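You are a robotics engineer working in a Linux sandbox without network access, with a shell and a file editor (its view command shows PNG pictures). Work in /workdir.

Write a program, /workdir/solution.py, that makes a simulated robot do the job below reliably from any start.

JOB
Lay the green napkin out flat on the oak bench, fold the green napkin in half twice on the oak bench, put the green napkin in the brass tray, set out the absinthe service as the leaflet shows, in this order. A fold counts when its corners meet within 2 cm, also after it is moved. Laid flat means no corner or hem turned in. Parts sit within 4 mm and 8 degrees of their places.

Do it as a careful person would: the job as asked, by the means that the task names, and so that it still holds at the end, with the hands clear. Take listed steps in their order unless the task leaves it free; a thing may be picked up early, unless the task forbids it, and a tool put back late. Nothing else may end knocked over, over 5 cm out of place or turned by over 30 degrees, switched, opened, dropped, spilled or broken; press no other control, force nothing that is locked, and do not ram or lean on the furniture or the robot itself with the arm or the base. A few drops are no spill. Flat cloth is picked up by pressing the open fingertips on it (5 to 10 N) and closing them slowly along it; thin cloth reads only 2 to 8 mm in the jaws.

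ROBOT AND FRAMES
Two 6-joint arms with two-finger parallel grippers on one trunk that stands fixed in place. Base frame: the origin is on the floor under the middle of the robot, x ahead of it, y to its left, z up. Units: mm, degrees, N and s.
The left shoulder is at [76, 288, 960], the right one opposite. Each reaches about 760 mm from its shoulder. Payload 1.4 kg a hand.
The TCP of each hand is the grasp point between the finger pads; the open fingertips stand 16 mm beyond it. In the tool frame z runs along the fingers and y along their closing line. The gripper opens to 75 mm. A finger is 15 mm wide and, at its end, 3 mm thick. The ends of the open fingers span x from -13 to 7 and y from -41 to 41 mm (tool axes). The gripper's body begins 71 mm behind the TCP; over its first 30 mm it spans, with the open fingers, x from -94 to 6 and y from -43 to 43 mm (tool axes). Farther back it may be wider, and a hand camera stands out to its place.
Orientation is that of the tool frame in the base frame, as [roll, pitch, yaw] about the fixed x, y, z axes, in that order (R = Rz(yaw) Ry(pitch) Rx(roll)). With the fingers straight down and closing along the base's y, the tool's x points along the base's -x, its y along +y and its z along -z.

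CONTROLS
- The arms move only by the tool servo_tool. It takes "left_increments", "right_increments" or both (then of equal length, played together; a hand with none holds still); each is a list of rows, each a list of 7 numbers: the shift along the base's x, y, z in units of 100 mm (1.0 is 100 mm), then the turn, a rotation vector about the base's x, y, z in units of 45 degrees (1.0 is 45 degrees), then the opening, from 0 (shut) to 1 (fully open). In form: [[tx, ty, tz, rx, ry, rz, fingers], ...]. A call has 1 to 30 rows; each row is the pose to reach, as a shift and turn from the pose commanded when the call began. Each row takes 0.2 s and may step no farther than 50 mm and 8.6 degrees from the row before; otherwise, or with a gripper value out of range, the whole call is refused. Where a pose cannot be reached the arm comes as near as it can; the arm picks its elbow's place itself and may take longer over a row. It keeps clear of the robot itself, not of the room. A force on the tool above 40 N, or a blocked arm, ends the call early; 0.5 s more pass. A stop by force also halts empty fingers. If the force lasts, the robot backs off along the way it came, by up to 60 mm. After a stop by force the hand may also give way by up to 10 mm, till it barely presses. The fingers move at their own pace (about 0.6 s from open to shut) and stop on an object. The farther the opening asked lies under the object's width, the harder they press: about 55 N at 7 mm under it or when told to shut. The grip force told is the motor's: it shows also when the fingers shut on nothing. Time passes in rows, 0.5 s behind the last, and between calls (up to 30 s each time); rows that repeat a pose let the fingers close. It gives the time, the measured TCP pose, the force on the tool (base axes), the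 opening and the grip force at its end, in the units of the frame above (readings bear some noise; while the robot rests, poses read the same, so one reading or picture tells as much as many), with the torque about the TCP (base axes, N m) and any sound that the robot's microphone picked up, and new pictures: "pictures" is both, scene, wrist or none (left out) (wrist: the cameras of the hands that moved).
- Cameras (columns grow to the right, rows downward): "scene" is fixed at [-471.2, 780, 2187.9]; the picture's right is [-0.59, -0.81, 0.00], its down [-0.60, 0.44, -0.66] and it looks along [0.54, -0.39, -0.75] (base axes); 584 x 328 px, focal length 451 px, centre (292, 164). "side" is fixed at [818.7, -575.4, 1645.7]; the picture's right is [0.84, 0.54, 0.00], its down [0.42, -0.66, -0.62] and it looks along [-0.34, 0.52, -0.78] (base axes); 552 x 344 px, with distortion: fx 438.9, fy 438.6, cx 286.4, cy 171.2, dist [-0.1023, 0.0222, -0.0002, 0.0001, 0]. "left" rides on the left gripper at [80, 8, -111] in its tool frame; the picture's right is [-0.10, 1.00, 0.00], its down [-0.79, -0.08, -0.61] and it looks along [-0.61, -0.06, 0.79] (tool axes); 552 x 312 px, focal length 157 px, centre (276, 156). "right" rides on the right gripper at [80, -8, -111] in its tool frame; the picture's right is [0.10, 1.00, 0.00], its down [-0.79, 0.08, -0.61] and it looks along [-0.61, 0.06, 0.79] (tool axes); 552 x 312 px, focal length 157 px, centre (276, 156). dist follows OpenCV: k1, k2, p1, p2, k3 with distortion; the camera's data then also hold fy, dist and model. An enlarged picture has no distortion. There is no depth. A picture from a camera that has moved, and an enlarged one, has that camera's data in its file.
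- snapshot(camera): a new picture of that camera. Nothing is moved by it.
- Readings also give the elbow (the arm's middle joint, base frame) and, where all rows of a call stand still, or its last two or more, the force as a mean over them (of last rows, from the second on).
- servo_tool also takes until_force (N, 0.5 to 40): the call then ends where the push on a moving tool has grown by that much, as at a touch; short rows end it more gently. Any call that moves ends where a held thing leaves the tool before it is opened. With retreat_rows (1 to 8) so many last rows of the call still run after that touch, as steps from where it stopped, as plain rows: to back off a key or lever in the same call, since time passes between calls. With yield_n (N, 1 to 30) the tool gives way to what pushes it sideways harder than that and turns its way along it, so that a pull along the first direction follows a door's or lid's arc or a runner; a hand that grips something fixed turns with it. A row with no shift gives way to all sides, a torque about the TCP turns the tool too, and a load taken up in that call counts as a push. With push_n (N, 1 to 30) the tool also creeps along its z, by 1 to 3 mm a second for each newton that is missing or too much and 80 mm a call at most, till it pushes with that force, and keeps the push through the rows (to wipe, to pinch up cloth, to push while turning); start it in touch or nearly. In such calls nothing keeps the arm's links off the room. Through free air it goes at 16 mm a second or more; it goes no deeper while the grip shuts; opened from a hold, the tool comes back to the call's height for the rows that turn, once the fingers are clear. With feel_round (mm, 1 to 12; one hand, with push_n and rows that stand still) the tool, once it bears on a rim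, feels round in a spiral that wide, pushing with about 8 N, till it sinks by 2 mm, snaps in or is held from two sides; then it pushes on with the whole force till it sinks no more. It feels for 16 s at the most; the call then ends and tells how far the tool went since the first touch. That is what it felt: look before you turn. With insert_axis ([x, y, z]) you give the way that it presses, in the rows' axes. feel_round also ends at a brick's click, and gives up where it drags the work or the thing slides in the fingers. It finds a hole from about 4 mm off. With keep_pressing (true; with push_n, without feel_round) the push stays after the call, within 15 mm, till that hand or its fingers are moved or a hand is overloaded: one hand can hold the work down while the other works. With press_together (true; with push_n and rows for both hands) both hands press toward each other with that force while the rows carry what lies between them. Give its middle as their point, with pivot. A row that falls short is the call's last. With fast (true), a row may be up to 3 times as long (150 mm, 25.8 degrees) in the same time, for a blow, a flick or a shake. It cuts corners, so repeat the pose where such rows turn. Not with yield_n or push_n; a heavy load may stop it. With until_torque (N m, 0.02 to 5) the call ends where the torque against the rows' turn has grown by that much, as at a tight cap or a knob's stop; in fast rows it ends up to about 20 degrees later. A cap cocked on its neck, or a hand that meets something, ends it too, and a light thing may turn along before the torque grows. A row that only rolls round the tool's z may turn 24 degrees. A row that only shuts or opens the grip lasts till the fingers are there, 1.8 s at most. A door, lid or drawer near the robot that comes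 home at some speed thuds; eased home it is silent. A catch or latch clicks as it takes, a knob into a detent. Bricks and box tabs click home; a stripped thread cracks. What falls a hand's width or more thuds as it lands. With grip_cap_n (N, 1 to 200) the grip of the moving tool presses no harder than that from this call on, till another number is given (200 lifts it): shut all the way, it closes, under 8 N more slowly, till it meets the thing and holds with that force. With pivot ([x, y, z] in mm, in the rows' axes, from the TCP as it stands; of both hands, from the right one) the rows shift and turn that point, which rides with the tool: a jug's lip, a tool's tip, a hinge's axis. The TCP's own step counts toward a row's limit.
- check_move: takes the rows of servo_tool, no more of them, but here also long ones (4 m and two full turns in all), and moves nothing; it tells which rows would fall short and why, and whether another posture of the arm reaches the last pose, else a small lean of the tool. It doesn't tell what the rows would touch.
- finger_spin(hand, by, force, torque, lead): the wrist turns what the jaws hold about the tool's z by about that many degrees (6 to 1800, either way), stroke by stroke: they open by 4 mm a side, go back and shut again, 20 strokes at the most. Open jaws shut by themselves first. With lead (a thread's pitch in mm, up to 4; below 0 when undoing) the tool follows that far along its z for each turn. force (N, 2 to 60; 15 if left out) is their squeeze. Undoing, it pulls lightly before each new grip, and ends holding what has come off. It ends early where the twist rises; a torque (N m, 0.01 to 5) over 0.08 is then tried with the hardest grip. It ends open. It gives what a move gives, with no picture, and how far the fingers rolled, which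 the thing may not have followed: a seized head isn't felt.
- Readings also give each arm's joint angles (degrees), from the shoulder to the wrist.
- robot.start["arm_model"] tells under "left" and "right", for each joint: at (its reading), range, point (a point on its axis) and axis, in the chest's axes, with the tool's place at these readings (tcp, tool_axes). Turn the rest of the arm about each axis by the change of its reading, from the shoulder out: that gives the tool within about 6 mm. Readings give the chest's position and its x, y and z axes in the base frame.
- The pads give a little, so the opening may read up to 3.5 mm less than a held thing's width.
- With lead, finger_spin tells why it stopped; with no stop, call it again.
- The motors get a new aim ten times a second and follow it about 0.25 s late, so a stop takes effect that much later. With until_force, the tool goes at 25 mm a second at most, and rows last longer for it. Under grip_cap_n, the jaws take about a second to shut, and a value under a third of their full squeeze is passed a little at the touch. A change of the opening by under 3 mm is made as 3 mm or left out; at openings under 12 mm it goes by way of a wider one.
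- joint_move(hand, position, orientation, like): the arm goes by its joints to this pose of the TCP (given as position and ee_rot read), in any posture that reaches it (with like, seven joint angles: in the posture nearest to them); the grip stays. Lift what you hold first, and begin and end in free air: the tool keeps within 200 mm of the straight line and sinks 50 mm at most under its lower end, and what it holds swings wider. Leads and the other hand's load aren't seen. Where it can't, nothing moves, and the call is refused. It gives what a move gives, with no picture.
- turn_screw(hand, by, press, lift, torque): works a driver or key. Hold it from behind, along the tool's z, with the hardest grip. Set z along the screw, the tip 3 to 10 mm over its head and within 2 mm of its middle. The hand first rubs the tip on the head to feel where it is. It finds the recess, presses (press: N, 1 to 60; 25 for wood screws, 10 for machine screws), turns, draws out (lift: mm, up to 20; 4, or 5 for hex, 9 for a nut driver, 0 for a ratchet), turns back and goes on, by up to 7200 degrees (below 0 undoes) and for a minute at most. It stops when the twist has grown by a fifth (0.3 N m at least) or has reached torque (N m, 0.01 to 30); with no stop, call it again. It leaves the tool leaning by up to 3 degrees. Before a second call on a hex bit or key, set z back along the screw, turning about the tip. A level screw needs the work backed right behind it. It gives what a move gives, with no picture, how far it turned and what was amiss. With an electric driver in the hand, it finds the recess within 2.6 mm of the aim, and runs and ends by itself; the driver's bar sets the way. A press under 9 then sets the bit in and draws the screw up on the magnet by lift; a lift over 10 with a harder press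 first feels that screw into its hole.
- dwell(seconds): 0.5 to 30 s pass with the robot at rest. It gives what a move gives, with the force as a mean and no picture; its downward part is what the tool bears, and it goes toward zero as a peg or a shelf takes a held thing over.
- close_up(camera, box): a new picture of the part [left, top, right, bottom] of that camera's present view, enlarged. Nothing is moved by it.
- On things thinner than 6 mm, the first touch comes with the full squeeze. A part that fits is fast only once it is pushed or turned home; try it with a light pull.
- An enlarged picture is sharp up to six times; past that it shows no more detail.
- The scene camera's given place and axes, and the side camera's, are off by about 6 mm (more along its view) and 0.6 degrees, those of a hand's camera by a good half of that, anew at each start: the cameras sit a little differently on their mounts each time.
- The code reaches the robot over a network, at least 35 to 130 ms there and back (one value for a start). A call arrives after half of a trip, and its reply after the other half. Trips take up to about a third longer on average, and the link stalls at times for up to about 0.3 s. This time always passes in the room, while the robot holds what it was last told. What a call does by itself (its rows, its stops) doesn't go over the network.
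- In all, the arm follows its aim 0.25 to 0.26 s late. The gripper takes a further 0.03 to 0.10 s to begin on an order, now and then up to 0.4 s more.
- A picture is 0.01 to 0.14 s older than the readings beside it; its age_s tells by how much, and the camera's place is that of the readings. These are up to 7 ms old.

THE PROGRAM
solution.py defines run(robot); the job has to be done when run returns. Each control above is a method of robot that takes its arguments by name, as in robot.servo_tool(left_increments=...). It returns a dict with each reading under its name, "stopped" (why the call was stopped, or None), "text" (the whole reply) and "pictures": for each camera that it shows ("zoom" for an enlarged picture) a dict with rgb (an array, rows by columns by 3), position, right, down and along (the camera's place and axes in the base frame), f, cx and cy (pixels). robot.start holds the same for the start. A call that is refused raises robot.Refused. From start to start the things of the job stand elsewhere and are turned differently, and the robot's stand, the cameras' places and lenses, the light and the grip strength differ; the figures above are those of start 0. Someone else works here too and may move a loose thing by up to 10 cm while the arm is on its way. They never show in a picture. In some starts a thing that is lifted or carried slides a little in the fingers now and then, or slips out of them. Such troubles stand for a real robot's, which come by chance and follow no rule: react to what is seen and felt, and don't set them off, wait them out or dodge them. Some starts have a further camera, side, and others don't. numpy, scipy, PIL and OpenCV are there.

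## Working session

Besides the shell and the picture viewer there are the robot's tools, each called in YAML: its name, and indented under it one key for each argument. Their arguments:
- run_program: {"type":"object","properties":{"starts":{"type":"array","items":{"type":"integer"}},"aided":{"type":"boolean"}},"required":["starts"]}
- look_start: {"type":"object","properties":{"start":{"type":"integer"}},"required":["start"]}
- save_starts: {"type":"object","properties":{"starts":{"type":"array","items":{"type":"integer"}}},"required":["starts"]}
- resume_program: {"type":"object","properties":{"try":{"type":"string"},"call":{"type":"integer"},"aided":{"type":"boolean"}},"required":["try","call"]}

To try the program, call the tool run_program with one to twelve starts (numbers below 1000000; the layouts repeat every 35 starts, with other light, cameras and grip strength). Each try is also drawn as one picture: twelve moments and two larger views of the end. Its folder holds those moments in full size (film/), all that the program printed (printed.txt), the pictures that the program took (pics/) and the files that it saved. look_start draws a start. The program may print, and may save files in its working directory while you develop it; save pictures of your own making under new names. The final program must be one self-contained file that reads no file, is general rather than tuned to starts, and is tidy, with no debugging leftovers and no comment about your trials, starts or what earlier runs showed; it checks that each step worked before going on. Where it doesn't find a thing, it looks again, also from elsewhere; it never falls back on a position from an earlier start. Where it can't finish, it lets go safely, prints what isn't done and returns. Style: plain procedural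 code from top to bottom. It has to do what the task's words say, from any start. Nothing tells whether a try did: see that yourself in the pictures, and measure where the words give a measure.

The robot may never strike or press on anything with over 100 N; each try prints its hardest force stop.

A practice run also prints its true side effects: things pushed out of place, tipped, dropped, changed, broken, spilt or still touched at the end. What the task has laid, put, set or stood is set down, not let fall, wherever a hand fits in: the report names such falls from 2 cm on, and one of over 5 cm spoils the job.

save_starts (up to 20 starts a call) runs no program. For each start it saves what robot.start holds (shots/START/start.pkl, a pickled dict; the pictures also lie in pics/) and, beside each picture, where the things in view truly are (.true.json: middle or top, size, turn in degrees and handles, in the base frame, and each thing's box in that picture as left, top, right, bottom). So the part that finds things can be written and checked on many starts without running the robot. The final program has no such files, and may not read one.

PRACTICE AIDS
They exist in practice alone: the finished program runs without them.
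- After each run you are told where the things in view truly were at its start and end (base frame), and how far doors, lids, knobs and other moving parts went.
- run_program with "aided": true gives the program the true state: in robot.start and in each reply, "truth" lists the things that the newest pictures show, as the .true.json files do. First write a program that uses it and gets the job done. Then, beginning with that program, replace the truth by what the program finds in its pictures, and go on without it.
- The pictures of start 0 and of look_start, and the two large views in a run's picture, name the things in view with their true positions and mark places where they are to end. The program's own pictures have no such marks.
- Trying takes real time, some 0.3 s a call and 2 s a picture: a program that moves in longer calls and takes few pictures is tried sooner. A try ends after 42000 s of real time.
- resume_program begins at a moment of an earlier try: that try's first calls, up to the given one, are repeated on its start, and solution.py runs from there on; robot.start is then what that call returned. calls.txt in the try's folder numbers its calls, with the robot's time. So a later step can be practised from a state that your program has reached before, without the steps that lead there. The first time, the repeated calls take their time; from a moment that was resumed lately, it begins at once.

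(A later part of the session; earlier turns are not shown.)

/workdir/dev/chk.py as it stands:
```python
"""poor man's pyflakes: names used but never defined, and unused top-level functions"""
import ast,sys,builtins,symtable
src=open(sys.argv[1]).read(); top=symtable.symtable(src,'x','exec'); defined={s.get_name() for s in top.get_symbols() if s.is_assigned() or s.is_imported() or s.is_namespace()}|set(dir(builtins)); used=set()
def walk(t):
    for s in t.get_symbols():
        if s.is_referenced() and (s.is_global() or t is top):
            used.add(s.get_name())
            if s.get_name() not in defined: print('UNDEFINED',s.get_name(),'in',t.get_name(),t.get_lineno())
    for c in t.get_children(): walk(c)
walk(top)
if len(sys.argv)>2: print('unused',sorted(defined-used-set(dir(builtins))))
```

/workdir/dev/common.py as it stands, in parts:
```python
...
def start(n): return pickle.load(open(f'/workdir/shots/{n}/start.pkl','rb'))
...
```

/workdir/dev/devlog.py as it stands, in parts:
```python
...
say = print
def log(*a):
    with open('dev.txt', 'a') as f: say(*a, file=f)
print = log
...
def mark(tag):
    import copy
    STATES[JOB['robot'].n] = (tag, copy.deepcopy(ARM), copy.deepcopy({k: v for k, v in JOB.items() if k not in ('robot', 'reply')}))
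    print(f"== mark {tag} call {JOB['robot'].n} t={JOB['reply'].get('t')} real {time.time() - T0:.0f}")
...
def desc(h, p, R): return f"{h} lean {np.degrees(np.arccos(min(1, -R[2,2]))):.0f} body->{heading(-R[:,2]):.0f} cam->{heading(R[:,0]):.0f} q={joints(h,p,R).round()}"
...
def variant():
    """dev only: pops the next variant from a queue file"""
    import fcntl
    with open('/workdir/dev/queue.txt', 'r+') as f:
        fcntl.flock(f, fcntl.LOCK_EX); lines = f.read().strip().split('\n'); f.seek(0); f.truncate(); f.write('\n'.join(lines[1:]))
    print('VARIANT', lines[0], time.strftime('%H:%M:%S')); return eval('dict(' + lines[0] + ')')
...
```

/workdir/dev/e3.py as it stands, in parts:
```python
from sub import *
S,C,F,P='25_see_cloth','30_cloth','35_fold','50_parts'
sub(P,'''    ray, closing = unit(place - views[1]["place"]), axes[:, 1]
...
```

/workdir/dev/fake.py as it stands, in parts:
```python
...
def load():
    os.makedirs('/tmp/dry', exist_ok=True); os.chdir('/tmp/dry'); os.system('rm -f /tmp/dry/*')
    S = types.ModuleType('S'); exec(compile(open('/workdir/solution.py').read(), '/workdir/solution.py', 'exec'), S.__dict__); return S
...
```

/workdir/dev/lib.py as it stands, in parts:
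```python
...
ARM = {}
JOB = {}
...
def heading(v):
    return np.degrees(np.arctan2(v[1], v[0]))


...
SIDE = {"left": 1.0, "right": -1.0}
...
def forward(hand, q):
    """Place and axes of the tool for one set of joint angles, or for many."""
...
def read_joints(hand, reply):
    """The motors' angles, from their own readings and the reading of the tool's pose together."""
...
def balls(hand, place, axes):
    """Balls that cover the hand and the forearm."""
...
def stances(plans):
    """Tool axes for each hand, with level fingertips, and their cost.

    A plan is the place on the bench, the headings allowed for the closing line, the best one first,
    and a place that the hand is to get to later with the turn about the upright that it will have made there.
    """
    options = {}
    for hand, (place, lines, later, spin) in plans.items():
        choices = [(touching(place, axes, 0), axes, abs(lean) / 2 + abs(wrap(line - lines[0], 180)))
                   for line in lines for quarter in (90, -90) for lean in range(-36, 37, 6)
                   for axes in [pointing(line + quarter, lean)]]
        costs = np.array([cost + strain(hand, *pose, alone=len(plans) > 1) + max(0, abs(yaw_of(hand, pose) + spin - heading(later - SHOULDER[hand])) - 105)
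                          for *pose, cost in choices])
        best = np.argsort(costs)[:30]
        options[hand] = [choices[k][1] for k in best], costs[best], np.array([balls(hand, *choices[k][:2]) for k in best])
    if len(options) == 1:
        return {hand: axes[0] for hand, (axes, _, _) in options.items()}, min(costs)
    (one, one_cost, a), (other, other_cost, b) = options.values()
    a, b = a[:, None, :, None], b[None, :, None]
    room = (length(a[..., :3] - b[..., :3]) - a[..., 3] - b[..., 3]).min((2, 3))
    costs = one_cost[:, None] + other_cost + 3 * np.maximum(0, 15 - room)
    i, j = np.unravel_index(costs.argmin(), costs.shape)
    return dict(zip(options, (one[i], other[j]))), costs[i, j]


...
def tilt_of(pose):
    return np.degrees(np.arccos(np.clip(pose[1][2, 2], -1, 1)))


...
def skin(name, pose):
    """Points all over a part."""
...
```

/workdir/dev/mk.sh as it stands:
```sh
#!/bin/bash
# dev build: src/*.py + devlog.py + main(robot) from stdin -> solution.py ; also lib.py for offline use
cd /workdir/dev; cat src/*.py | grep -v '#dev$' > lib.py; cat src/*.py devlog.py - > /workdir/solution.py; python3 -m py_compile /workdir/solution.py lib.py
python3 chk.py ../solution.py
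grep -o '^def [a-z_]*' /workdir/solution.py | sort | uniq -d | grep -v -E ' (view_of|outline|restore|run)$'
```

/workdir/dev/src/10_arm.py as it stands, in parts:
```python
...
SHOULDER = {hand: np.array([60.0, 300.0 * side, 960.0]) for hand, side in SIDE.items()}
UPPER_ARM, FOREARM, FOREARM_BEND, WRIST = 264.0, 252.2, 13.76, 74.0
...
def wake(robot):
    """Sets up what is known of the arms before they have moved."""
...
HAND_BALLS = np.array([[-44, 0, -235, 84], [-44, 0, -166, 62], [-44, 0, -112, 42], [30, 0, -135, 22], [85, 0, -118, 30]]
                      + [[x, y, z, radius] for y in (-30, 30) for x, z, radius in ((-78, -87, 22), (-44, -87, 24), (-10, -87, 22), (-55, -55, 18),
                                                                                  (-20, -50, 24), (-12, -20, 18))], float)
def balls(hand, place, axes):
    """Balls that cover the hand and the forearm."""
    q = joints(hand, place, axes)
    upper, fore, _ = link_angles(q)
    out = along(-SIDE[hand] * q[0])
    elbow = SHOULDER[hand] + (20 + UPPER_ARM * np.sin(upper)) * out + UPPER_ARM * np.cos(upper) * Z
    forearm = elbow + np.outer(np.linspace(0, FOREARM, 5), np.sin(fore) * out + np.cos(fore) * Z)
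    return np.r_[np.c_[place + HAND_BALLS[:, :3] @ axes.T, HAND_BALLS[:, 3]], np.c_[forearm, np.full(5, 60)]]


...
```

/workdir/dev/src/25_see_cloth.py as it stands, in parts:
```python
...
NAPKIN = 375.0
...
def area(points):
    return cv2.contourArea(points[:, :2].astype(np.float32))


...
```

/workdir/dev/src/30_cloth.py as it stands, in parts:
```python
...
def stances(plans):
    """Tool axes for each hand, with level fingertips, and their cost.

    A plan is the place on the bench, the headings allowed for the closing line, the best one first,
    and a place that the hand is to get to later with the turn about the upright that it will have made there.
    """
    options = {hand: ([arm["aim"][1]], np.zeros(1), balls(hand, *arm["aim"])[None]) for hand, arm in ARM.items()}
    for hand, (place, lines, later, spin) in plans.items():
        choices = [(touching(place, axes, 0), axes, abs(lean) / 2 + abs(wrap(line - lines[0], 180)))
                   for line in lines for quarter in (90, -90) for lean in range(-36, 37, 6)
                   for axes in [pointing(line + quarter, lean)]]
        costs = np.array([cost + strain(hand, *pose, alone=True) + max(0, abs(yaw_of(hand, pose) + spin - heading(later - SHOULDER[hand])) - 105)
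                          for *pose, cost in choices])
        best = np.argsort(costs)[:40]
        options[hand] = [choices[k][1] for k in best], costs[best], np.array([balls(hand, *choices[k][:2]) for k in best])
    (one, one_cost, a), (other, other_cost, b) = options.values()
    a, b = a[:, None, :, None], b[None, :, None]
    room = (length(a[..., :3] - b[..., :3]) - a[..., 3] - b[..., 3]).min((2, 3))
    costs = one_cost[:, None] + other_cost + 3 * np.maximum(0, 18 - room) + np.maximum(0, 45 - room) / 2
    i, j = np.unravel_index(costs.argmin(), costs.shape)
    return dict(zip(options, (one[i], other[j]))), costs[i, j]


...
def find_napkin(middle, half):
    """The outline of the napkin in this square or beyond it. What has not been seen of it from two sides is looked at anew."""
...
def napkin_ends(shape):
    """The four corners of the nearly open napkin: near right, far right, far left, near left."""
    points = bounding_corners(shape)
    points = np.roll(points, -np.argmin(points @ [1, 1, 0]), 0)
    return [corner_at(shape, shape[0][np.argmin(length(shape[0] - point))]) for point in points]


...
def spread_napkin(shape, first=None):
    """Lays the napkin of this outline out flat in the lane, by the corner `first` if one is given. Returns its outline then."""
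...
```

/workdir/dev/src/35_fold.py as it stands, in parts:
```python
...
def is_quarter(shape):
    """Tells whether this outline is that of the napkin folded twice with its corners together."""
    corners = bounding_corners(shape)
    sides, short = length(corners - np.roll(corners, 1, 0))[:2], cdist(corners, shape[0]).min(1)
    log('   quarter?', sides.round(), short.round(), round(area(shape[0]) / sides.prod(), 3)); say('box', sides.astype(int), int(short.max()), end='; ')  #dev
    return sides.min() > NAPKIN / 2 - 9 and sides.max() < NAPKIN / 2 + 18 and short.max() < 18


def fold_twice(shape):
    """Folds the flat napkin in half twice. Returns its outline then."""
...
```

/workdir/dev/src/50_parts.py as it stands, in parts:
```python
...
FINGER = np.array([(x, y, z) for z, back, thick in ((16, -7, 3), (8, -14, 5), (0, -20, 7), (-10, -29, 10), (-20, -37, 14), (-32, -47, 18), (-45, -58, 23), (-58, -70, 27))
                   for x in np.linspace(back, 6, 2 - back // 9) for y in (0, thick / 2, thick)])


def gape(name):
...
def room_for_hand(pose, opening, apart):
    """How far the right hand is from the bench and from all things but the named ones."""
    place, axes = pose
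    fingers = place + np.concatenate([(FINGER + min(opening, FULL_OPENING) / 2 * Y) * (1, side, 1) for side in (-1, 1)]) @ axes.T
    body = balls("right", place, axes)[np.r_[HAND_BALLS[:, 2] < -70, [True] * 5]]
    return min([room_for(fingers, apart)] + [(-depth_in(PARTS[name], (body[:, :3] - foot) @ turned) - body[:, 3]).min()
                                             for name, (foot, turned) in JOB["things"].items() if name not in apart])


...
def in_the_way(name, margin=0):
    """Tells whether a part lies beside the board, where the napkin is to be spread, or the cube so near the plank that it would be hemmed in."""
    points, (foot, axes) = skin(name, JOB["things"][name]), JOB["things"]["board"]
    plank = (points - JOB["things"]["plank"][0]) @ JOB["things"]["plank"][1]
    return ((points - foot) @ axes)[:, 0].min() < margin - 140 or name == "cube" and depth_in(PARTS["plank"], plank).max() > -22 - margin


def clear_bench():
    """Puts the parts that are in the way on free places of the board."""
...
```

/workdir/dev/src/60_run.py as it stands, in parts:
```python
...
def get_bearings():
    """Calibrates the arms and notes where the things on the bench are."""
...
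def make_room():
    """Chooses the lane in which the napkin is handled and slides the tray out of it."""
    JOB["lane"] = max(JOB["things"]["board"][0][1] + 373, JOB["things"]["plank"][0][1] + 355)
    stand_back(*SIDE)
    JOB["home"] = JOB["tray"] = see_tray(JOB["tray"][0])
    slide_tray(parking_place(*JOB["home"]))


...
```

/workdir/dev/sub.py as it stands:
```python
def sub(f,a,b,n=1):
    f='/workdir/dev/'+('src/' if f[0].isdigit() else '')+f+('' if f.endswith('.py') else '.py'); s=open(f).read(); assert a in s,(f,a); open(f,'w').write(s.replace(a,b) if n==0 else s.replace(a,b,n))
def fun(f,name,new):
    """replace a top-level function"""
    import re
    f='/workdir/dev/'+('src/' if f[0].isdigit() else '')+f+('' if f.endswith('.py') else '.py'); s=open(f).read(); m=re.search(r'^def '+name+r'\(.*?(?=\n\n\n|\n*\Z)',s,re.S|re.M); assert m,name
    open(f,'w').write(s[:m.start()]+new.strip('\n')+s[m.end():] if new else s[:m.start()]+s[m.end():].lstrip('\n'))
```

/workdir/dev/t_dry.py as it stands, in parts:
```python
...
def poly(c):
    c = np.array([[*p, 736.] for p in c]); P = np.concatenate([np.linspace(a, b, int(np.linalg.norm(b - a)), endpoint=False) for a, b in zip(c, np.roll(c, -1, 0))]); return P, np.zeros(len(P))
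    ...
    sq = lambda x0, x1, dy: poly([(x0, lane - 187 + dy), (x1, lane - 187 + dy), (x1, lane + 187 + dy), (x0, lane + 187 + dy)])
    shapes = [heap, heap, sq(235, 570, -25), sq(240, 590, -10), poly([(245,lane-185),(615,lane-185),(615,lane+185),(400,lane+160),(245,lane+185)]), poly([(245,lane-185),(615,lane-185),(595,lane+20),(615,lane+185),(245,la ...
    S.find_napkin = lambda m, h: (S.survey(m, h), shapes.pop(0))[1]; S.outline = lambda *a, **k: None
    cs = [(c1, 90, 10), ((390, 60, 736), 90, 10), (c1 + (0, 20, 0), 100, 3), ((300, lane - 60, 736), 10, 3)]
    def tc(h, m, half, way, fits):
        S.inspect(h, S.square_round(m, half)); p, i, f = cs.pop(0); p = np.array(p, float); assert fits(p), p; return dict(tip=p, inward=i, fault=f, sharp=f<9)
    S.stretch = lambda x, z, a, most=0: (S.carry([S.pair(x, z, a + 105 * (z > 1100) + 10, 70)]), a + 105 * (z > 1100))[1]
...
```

```bash
cd /workdir/dev; cat t43.py; nproc; python - <<'E'
from sub import *
P='50_parts'
sub(P,'-22 - margin','-30 - margin')
sub(P,'''for y in (0, thick / 2, thick)])
''','''for y in (0, thick / 2, thick)])
HEEL = np.array([(-92, y, z) for y in (-15, 0, 15) for z in (-73, -95)])
''')
sub(P,'''for side in (-1, 1)]) @ axes.T
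    body''','''for side in (-1, 1)] + [HEEL]) @ axes.T
    body''')
E
cat > m_c1.py <<'E'
def main(robot):
    wake(robot); JOB['side'] = 'side' in robot.start['pictures']; JOB['fixed'] = robot.log[0][3]; JOB['limit'] = 2300; JOB.update(variant())
    get_bearings(); mark('cal'); clear_bench(); make_room(); mark('parked'); JOB['jaws'] = True
    try:
        shape = spread_napkin(find_napkin(JOB['heap'], 160)); JOB['shape'] = shape; mark('flat'); say('FLAT', end='; '); JOB['jaws'] = False
        shape = fold_twice(shape); is_quarter(shape); JOB['shape'] = shape; mark('folded')
        if time.time() - T0 < 2000:
            JOB['limit'] = 2700
            shape = spread_napkin(shape, napkin_ends(shape)[1] if area(shape[0]) < 0.56 * NAPKIN ** 2 else None); JOB['shape'] = shape; mark('flat'); say('FLAT', end='; ')
            if time.time() - T0 < 2900: is_quarter(fold_twice(shape))
    except Unfinished as e: say('NOT', e)
E
./mk.sh < m_c1.py
```

```text
import sys,time,fake,common,numpy as np
S=fake.load(); globals().update({k:v for k,v in S.__dict__.items() if k not in('print','__name__')})
for n in map(int,sys.argv[1:]):
  for flip in (0,180):
    r=S.Logged(fake.Robot(S,n)); S.wake(r); JOB.update(others=[],things={},seated=[]); T=r.truth; odd=False
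    for k,m in NAMES.items():
        t=T[m]; c=np.array(t['centre'],float)
        if t['tilt']>45 and k!='cube': R=turn((t['yaw']+flip)*Z)@turn(t['tilt']*Y); note(k,(c-R[:,2]*extent(k)[1]/2,R)); odd=True
        else: note(k,(at_height(c,t['foot_top_z'][0]),turn(t['yaw']*Z)))
    if flip and not odd: continue
    out=[]; t0=time.time(); foot,axes=JOB['things']['board']
    for k in SEATS:
        for _ in range(3):
            if ((skin(k,JOB['things'][k])-foot)@axes)[:,0].min()>-140 and tilt_of(JOB['things'][k])<45: break
            note(k,squared(k,JOB['things'][k])); g,c,h,w=plan_parking(k); out.append(f'P{k[:3]}({heading(JOB["things"][k][1][:,2]):.0f}) {c:.0f}'+(f' t{tilt_of(g):.0f} l{180-tilt_of(h):.0f}>{180-tilt_of(w[1]):.0f}' if h else ''))
            if not h: break
            note(k,g)
    for k in SEATS:
        b,_,sink=SEATS[k]; c,h,w=plan_move(k,seat_of(k),sink+36); out.append(f'{c:.0f}'); JOB['seated'].append(k); note(k,seat_of(k))
    print(n,*out,f'{time.time()-t0:.0f}s',flush=True)
2
```

```bash
cd /workdir/dev; python - <<'E'
from sub import *
sub('t43.py','seated=[])','seated=[],blocked=[])')
sub('t43.py',"((skin(k,JOB['things'][k])-foot)@axes)[:,0].min()>-140","not in_the_way(k)")
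sub('t_dry.py',"sharp=f<9)","sharp=f<9, askew=-14*(h=='right'))")
sub('t_dry.py',"cs = [(c1, 90, 10), ((390, 60, 736), 90, 10), (c1 + (0, 20, 0), 100, 3), ((300, lane - 60, 736), 10, 3)]","cs = [(c1, 90, 10), ((390, 60, 736), 90, 3), ((300, lane - 60, 736), 10, 3), (c1 + (0, 20, 0), 117, 3), ((315, lane - 100, 736), 19, 3)] + [((390, 60, 736), 90, 3), ((300, lane - 60, 736), 10, 3)] * 5")
sub('t_dry.py',"shapes = [heap, heap,","shapes = [heap, heap, poly([(310,lane-170),(497,lane-170),(497,lane+17),(310,lane+17)]),")
E
(timeout 500 python t43.py 1 3 8 11 13 15 18 20 21 27 28 30 32 33 34 9 > /tmp/a.txt 2>&1 &); timeout 500 python t_dry.py 10 2>&1 | tail -30; grep "take\|== pass" /tmp/dry/dev.txt | cut -c1-200; sleep 100; cat /tmp/a.txt
```

```text
   ! room -24 leeway 31 ['left', 'right'] glide:482<shift:486<raise_by:490<set_down:1029 {'left': array([437., 278., 751.]), 'right': array([436., -67., 750.])}
   ! room -24 leeway 30 ['left', 'right'] glide:482<shift:486<raise_by:490<set_down:1036 {'left': array([441., 275., 750.]), 'right': array([440., -65., 749.])}
set [8, 8]    ! room -24 leeway 31 ['left', 'right'] glide:482<shift:486<raise_by:490<ease_off:1061 {'left': array([444., 276., 761.]), 'right': array([442., -63., 764.])}
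   ! room -18 leeway 30 ['left', 'right'] glide:482<shift:486<raise_by:490<ease_off:1062 {'left': array([438., 274., 768.]), 'right': array([442., -67., 772.])}
   ! room -18 leeway 31 ['left', 'right'] glide:482<set_down:1028<take_crease:1557<fold_twice:1651 {'left': array([443., 277., 766.]), 'right': array([440., -64., 766.])}
   ! room -24 leeway 31 ['left', 'right'] glide:482<shift:486<raise_by:490<set_down:1029 {'left': array([441., 275., 751.]), 'right': array([441., -67., 750.])}
   ! room -18 leeway 31 ['left', 'right'] glide:482<set_down:1028<take_crease:1557<fold_twice:1651 {'left': array([450., 277., 774.]), 'right': array([446., -59., 777.])}
   ! room -24 leeway 31 ['left', 'right'] glide:482<shift:486<raise_by:490<set_down:1029 {'left': array([444., 275., 751.]), 'right': array([443., -65., 750.])}
   ! room -24 leeway 31 ['left', 'right'] glide:482<shift:486<raise_by:490<set_down:1036 {'left': array([447., 280., 750.]), 'right': array([443., -59., 749.])}
set [8, 8]    ! room -24 leeway 31 ['left', 'right'] glide:482<shift:486<raise_by:490<ease_off:1061 {'left': array([451., 273., 761.]), 'right': array([450., -63., 764.])}
   ! room -18 leeway 31 ['left', 'right'] glide:482<shift:486<raise_by:490<ease_off:1062 {'left': array([444., 279., 768.]), 'right': array([443., -59., 772.])}
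   ! room -18 leeway 31 ['left', 'right'] glide:482<set_down:1028<take_crease:1557<fold_twice:1651 {'left': array([449., 280., 766.]), 'right': array([447., -64., 766.])}
   ! room -24 leeway 31 ['left', 'right'] glide:482<shift:486<raise_by:490<set_down:1029 {'left': array([447., 278., 751.]), 'right': array([442., -59., 750.])}
   ! room -18 leeway 32 ['left', 'right'] glide:482<set_down:1028<take_crease:1557<fold_twice:1651 {'left': array([456., 281., 775.]), 'right': array([455., -61., 777.])}
   ! room -24 leeway 31 ['left', 'right'] glide:482<shift:486<raise_by:490<set_down:1029 {'left': array([450., 278., 751.]), 'right': array([445., -59., 749.])}
   ! room -24 leeway 32 ['left', 'right'] glide:482<shift:486<raise_by:490<set_down:1036 {'left': array([453., 284., 750.]), 'right': array([451., -60., 749.])}
set [8, 8]    ! room -24 leeway 31 ['left', 'right'] fold_twice:1651<<module>:20 {'left': array([449., 279., 750.]), 'right': array([446., -57., 750.])}
   ! room -24 leeway 32 ['left', 'right'] glide:482<shift:486<raise_by:490<ease_off:1061 {'left': array([457., 281., 762.]), 'right': array([455., -61., 764.])}
   ! room -24 leeway 31 ['left', 'right'] glide:482<shift:486<raise_by:490<ease_off:1062 {'left': array([446., 278., 752.]), 'right': array([445., -59., 750.])}
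   ! room -24 leeway 31 ['left', 'right'] take_crease:1568<fold_twice:1651<<module>:20 {'left': array([446., 278., 752.]), 'right': array([445., -59., 750.])}
   ! room -24 leeway 31 ['left', 'right'] take_crease:1568<fold_twice:1651<<module>:20 {'left': array([446., 278., 752.]), 'right': array([445., -59., 750.])}
   ! room -24 leeway 31 ['left', 'right'] take_crease:1568<fold_twice:1651<<module>:20 {'left': array([446., 278., 752.]), 'right': array([445., -59., 750.])}
   ! room -18 leeway 32 ['left', 'right'] glide:482<shift:486<raise_by:490<grip_ruck:1076 {'left': array([456., 281., 772.]), 'right': array([455., -61., 774.])}
ruck [8 8];    ! room -13 leeway 8 ['left', 'right'] carry:1129<lay_over:1590<fold_twice:1653<<module>:20 {'left': array([445., 293., 857.]), 'right': array([444., -46., 859.])}
   ! room -18 leeway 10 ['left', 'right'] carry:1129<lay_over:1590<fold_twice:1653<<module>:20 {'left': array([325., 292., 763.]), 'right': array([325., -50., 761.])}
strip [133 129 132 137];    ! room -18 leeway 6 ['left'] carry:1129<roll_over:1623<fold_twice:1655<<module>:20 {'left': array([478., 192., 813.])}
   ! room -18 leeway 54 ['right'] glide:482<shift:486<leave_crease:1594<roll_over:1624 {'right': array([331., -45., 776.])}
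   ! room -18 leeway 36 ['left'] carry:1129<roll_over:1626<fold_twice:1655<<module>:20 {'left': array([364., -57., 786.])}
mis 0.4 0; mis 0.4 0; mis 0.4 0;    ! room -29 leeway 45 ['left'] glide:482<shift:486<leave_crease:1595<roll_over:1637 {'left': array([267., -58., 816.])}
fold 231/231; == pass 60 heap 1 0
   take 3 right lean 6 body->166 cam->-14 q=[  57.   67.   54.   57.   96. -109.]
   take 34 left lean 30 body->100 cam->100 q=[ 36.  32. 123.   2.  69. -40.]
== pass 90 heap 1 0
   take 12 right lean 24 body->-167 cam->-167 q=[ 43.  65.  58.  36. 102.  28.]
   take 49 left lean 36 body->119 cam->119 q=[ 39.  34. 125. -13.  77. -18.]
== pass 40 heap 1 0
   take 28 left lean 36 body->55 cam->55 q=[ 34.  42. 104.  34.  54. -91.]
   take 3 right lean 6 body->166 cam->-14 q=[  57.   67.   54.   57.   96. -109.]
   take 34 left lean 30 body->100 cam->100 q=[ 36.  32. 123.   2.  69. -40.]
== pass 110 pair 1.0 0.24
   take 6 left lean 0 body->-180 cam->-135 q=[  3.  22. 140.  18.  90.  48.] right lean 12 body->-45 cam->-45 q=[ 51.  33. 118.  28.  78. -84.]
1 Pcub(0) 19 t0 l0>0 1 1 1 13 34 6 7 11s
3 Pcub(0) 9 t0 l10>10 2 11 5 15 40 11 3 10s
8 Pcar(0) 1 t0 l10>10 Pbow(0) 1 t0 l10>10 4 4 3 13 122 8 5 13s
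11 Pgla(2) 102 t90 l3>0 Pgla(90) 47 t0 l20>70 Pbow(0) 6 t0 l20>20 11 6 9 13 36 7 1 20s
11 Pgla(-178) 22 t0 l47>40 Pbow(0) 6 t0 l20>20 11 6 9 13 36 7 1 18s
13 1 1 3 13 36 7 1 10s
15 Pgla(-166) 23 t0 l37>50 Pmin(-179) inf 1 1 inf 13 74 11 1 13s
15 Pgla(14) 101 t90 l3>0 Pgla(90) 19 t0 l50>40 Pmin(1) 25 t0 l30>60 1 1 1 13 74 11 1 15s
18 Pbow(0) 4 t0 l10>10 1 1 1 13 77 12 7 11s
```

```bash
cd /workdir/dev; tail -n +10 /tmp/a.txt; sed 's/^for n in map/S.HEEL=S.HEEL[:0]\nfor n in map/' t43.py > t43b.py; python t43b.py 15; cat > t_meet.py <<'E'
import pickle,numpy as np,glob,re
from lib import *
np.set_printoptions(precision=1,suppress=True,linewidth=190)
for s in (360,350,351,352,353,355,356,357,359,365):
    d=pickle.load(open(f'/workdir/runs/100_start{s}/log.pkl','rb')); ARM.update(d['arm'])
    k=min(n for n,v in d['states'].items() if v[0]=='triangle')
    k=next(i for i in range(k,k+40) if d['log'][i][1].get('grip_cap_n')==6)
    for kk in ([177,178,179,181] if s==360 else [k-3]):
        r=d['log'][kk][2]; P={h:forward(h,read_joints(h,r)+ARM[h]['offset']) for h in SIDE}; Q={h:forward(h,read_joints(h,r)) for h in SIDE}
        o=[]
        for W in (P,Q):
            a,b=(balls(h,*W[h]) for h in SIDE); D=cdist(a[:,:3],b[:,:3])-a[:,3:]-b[:,3]; i,j=np.unravel_index(D.argmin(),D.shape); o+=[round(D.min()),int(i),int(j)]
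        print(s,kk,o,P['left'][0],desc('left',*P['left']) if 0 else heading(P['left'][1][:,0]).round(),P['right'][0],tilt_of(P['right']).round(),heading(P['right'][1][:,0]).round(), heading(-P['right'][1][:,2]).round())
E
python t_meet.py
```

```text
20 Pgla(0) 1 t0 l10>10 1 1 6 19 56 7 1 11s
15 Pgla(-166) 23 t0 l37>50 Pmin(-179) inf 1 1 inf 13 74 11 1 12s
15 Pgla(14) 101 t90 l3>0 Pgla(90) 19 t0 l50>40 Pmin(1) 25 t0 l30>60 1 1 1 13 74 11 1 14s
360 177 [71, 1, 17, 70, 0, 17] [227.7 -28.8 950.9] 23.0 [573.  -68.9 796.3] 155.0 178.0 -158.0
360 178 [48, 0, 17, 46, 0, 17] [256.9 -21.5 937.1] 38.0 [573.  -68.9 796.3] 155.0 178.0 -158.0
360 179 [48, 0, 17, 46, 0, 17] [256.9 -21.6 936.8] 38.0 [573.  -68.9 796.3] 155.0 178.0 -158.0
360 181 [38, 0, 17, 36, 0, 17] [265.8 -17.7 916.5] 41.0 [573.  -68.9 796.3] 155.0 178.0 -158.0
350 141 [50, 0, 19, 60, 11, 4] [323.2  53.8 754.5] 110.0 [562.6 -68.8 794.9] 158.0 178.0 -157.0
351 134 [39, 11, 4, 42, 0, 19] [330.2  52.5 756. ] 108.0 [568.3 -58.3 796.7] 155.0 177.0 -157.0
352 135 [45, 11, 4, 42, 11, 4] [328.1  67.2 754.7] 108.0 [561.5 -54.5 791.7] 156.0 177.0 -156.0
353 159 [49, 0, 19, 38, 0, 0] [329.2  44.6 755.1] 117.0 [564.  -81.9 796.1] 158.0 178.0 -158.0
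355 130 [48, 0, 0, 43, 11, 4] [328.9  54.9 755.2] 109.0 [563.2 -69.1 797.6] 157.0 177.0 -158.0
356 137 [50, 0, 19, 54, 0, 19] [327.   46.1 755.6] 108.0 [561.3 -82.9 795.5] 159.0 178.0 -159.0
357 177 [45, 11, 4, 52, 11, 4] [329.1 110.3 753.4] 110.0 [565.2  -4.6 799.9] 150.0 175.0 -150.0
359 178 [109, 4, 4, 119, 4, 4] [339.9 110.  755.1] -83.0 [569.3 -12.5 797.8] 150.0 176.0 -150.0
365 407 [5, 0, 18, 6, 0, 18] [321.2 -71.6 758.1] 110.0 [ 556.6 -176.8  796.1] 167.0 179.0 -167.0
```

```bash
cd /workdir/dev; python - <<'E'
from sub import *
sub('10_arm','''    """Balls that cover the hand and the forearm."""''','''    """Balls that cover the hand, the forearm and the upper arm near the elbow."""''')
sub('10_arm','''    elbow = SHOULDER[hand] + (20 + UPPER_ARM * np.sin(upper)) * out + UPPER_ARM * np.cos(upper) * Z
    forearm = elbow + np.outer(np.linspace(0, FOREARM, 5), np.sin(fore) * out + np.cos(fore) * Z)
    return np.r_[np.c_[place + HAND_BALLS[:, :3] @ axes.T, HAND_BALLS[:, 3]], np.c_[forearm, np.full(5, 60)]]''',
'''    upper_arm = SHOULDER[hand] + 20 * out + np.outer([0.5, 0.75, 1], UPPER_ARM * (np.sin(upper) * out + np.cos(upper) * Z))
    forearm = upper_arm[-1] + np.outer([0.25, 0.5, 0.75, 1], FOREARM * (np.sin(fore) * out + np.cos(fore) * Z))
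    return np.r_[np.c_[place + HAND_BALLS[:, :3] @ axes.T, HAND_BALLS[:, 3]], np.c_[np.r_[upper_arm, forearm], np.full(7, 60)]]''')
sub('50_parts','[True] * 5','[True] * 7')
sub('30_cloth','3 * np.maximum(0, 18 - room) + np.maximum(0, 45 - room) / 2','3 * np.maximum(0, 15 - room)')
E
./mk.sh < m_c1.py; python t_meet.py | head -5; grep -n "balls(" src/*.py | cut -c1-170; python - <<'E'
import pickle
d=pickle.load(open('/workdir/runs/100_start360/log.pkl','rb'))
for k in (176,177,178,179,180,181): r=d['log'][k][2]; print(k,r.get('left_joint angles'),r.get('left_elbow'),r.get('right_joint angles'),r.get('right_elbow'))
E
grep -h "would meet" ../runs/0[89]*/dev.txt ../runs/100*/dev.txt | sed 's/.*would meet/ /; s/;.*//' | sort | uniq -c;  grep -c "other arm" ../runs/08[78]*/dev.txt ../runs/100*/dev.txt | grep -v ":0"
```

```text
360 177 [71, 1, 19, 70, 0, 19] [227.7 -28.8 950.9] 23.0 [573.  -68.9 796.3] 155.0 178.0 -158.0
360 178 [48, 0, 19, 46, 0, 19] [256.9 -21.5 937.1] 38.0 [573.  -68.9 796.3] 155.0 178.0 -158.0
360 179 [48, 0, 19, 46, 0, 19] [256.9 -21.6 936.8] 38.0 [573.  -68.9 796.3] 155.0 178.0 -158.0
360 181 [38, 0, 19, 36, 0, 19] [265.8 -17.7 916.5] 41.0 [573.  -68.9 796.3] 155.0 178.0 -158.0
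350 141 [50, 0, 21, 60, 11, 4] [323.2  53.8 754.5] 110.0 [562.6 -68.8 794.9] 158.0 178.0 -157.0
src/10_arm.py:282:def balls(hand, place, axes):
src/10_arm.py:294:    parts = [balls(hand, *pose) for hand, pose in poses.items()]
src/20_cam.py:17:                            opening=arm["opening"], centre=np.array([picture["cx"], picture["cy"]]) - 0.5, other=balls(other, *tool(other))))
src/30_cloth.py:11:    options = {hand: ([arm["aim"][1]], np.zeros(1), balls(hand, *arm["aim"])[None]) for hand, arm in ARM.items()}
src/30_cloth.py:19:        options[hand] = [choices[k][1] for k in best], costs[best], np.array([balls(hand, *choices[k][:2]) for k in best])
src/50_parts.py:25:    body = balls("right", place, axes)[np.r_[HAND_BALLS[:, 2] < -70, [True] * 7]]
176 None None None None
177 [70.0, 21.5, 0.0, 86.6, 74.6, 90.3, -86.8] [99.9, 190.0, 1206.2] [22.5, 61.8, 0.0, 55.8, 40.8, 90.9, 25.9] [292.9, -203.1, 1085.0]
178 [65.1, 25.4, 0.0, 84.2, 73.1, 90.0, -76.8] [116.1, 179.0, 1199.0] [22.5, 61.8, 0.0, 55.8, 40.8, 90.9, 25.9] [292.9, -203.1, 1085.0]
179 [65.1, 25.4, 0.0, 84.2, 73.0, 90.0, -76.1] [116.1, 179.0, 1197.9] [22.5, 61.8, 0.0, 55.8, 40.8, 90.9, 25.9] [292.9, -203.1, 1085.0]
180 [65.0, 25.7, 0.0, 87.1, 69.6, 89.9, -76.1] [117.1, 178.2, 1198.1] [22.5, 61.8, 0.0, 55.8, 40.8, 90.9, 25.9] [292.9, -203.1, 1085.0]
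181 [63.6, 26.5, 0.0, 87.3, 68.7, 90.1, -74.7] [120.9, 177.1, 1196.0] [22.5, 61.8, 0.0, 55.8, 40.8, 90.9, 25.9] [292.9, -203.1, 1085.0]
     16   the other arm
     21   the robot's body
../runs/100_start360/dev.txt:3
../runs/100_start365/dev.txt:2
```

```bash
cd /workdir/dev; ls; wc -l src/*; cat queue.txt; cat m_c1.py; cat m_all.py; cat mk.sh fin.sh
```

```text
__pycache__
ba.py
ba2.py
base.py
both.py
bright.py
chk.py
common.py
devlog.py
e1.py
e2.py
e3.py
e4.py
e5.py
e6.py
e7.py
f2.py
f3.py
fake.py
film.py
fin.sh
fo.py
free.pkl
gv.py
kk.py
last.py
lib.py
lv.py
m_all.py
m_asm.py
m_c1.py
m_cap.py
m_cloth.py
m_col.py
m_face.py
m_feet.py
m_jm.py
m_roll.py
m_tmp.py
m_unfold.py
m_x.py
maps.py
mk.sh
mos.py
moved.py
ortho.py
ortho2.py
osheet.py
ot.py
ov.py
parts.pkl
plog.py
pv.py
pv2.py
pv3.py
pv4.py
queue.txt
sheet.py
sp.py
src
src_old10
src_old11
src_old12
src_old8
src_old9
sub.py
t1.py
t10.py
t11.py
t12.py
t13.py
t14.py
t15.py
t16.py
t17.py
t18.py
t19.py
t2.py
t20.py
t21.py
t22.py
t23.py
t24.py
t25.py
t26.py
t3.py
t30.py
t31.py
t32.py
t33.py
t34.py
t35.py
t4.py
t40.py
t41.py
t42.py
t43.py
t43b.py
t44.py
t45.py
t46.py
t47.py
t48.py
t49.py
t5.py
t50.py
t6.py
t7.py
t8.py
t9.py
t_dry.py
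t_meet.py
t_op.py
t_op2.py
t_pin.py
tr0.pkl
tr1.pkl
tr2.pkl
ts.py
    65 src/00_head.py
   304 src/10_arm.py
   158 src/15_plan.py
   266 src/20_cam.py
    73 src/22_scene.py
   124 src/25_see_cloth.py
   528 src/30_cloth.py
   286 src/35_fold.py
   231 src/40_see_parts.py
   153 src/45_find_parts.py
   378 src/50_parts.py
    70 src/60_run.py
  2636 total
hem=0
hem=1def main(robot):
    wake(robot); JOB['side'] = 'side' in robot.start['pictures']; JOB['fixed'] = robot.log[0][3]; JOB['limit'] = 2300; JOB.update(variant())
    get_bearings(); mark('cal'); clear_bench(); make_room(); mark('parked'); JOB['jaws'] = True
    try:
        shape = spread_napkin(find_napkin(JOB['heap'], 160)); JOB['shape'] = shape; mark('flat'); say('FLAT', end='; '); JOB['jaws'] = False
        shape = fold_twice(shape); is_quarter(shape); JOB['shape'] = shape; mark('folded')
        if time.time() - T0 < 2000:
            JOB['limit'] = 2700
            shape = spread_napkin(shape, napkin_ends(shape)[1] if area(shape[0]) < 0.56 * NAPKIN ** 2 else None); JOB['shape'] = shape; mark('flat'); say('FLAT', end='; ')
            if time.time() - T0 < 2900: is_quarter(fold_twice(shape))
    except Unfinished as e: say('NOT', e)
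def main(robot):
    wake(robot); JOB['side'] = 'side' in robot.start['pictures']; JOB['fixed'] = robot.log[0][3]; JOB['limit'] = 1900
    get_bearings(); mark('cal')
    for step in (clear_bench, stow_napkin, return_tray, set_out_service):
        try: step()
        except (Unfinished, robot.Refused) as e: say('NOT', step.__name__, e, end='; ')
        except Exception: log(traceback.format_exc()); say(traceback.format_exc()[-200:])
        withdraw(); mark(step.__name__)
        if step is return_tray: say('HOME', spread(spy('home', JOB['home'][0], 180)), end='; ')
    spy_('end', JOB['things']['plank'][0], 200); log('FINAL', *[n[:4] + true_miss(n) for n in SEATS]); say('seated', len(JOB['seated']))
#!/bin/bash
# dev build: src/*.py + devlog.py + main(robot) from stdin -> solution.py ; also lib.py for offline use
cd /workdir/dev; cat src/*.py | grep -v '#dev$' > lib.py; cat src/*.py devlog.py - > /workdir/solution.py; python3 -m py_compile /workdir/solution.py lib.py
python3 chk.py ../solution.py
grep -o '^def [a-z_]*' /workdir/solution.py | sort | uniq -d | grep -v -E ' (view_of|outline|restore|run)$'
#!/bin/bash
# final build
cd /workdir/dev; cat src/*.py | grep -v '#dev$' | python3 -c "
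import sys,re
t=sys.stdin.read()
t=re.sub(r'\n+(# -{20})', r'\n\n\n\1', t); t=re.sub(r'\n{4,}', '\n\n\n', t)
sys.stdout.write(t.strip()+'\n')" > /workdir/solution.py; python3 -m py_compile /workdir/solution.py; python3 chk.py ../solution.py; wc /workdir/solution.py
```

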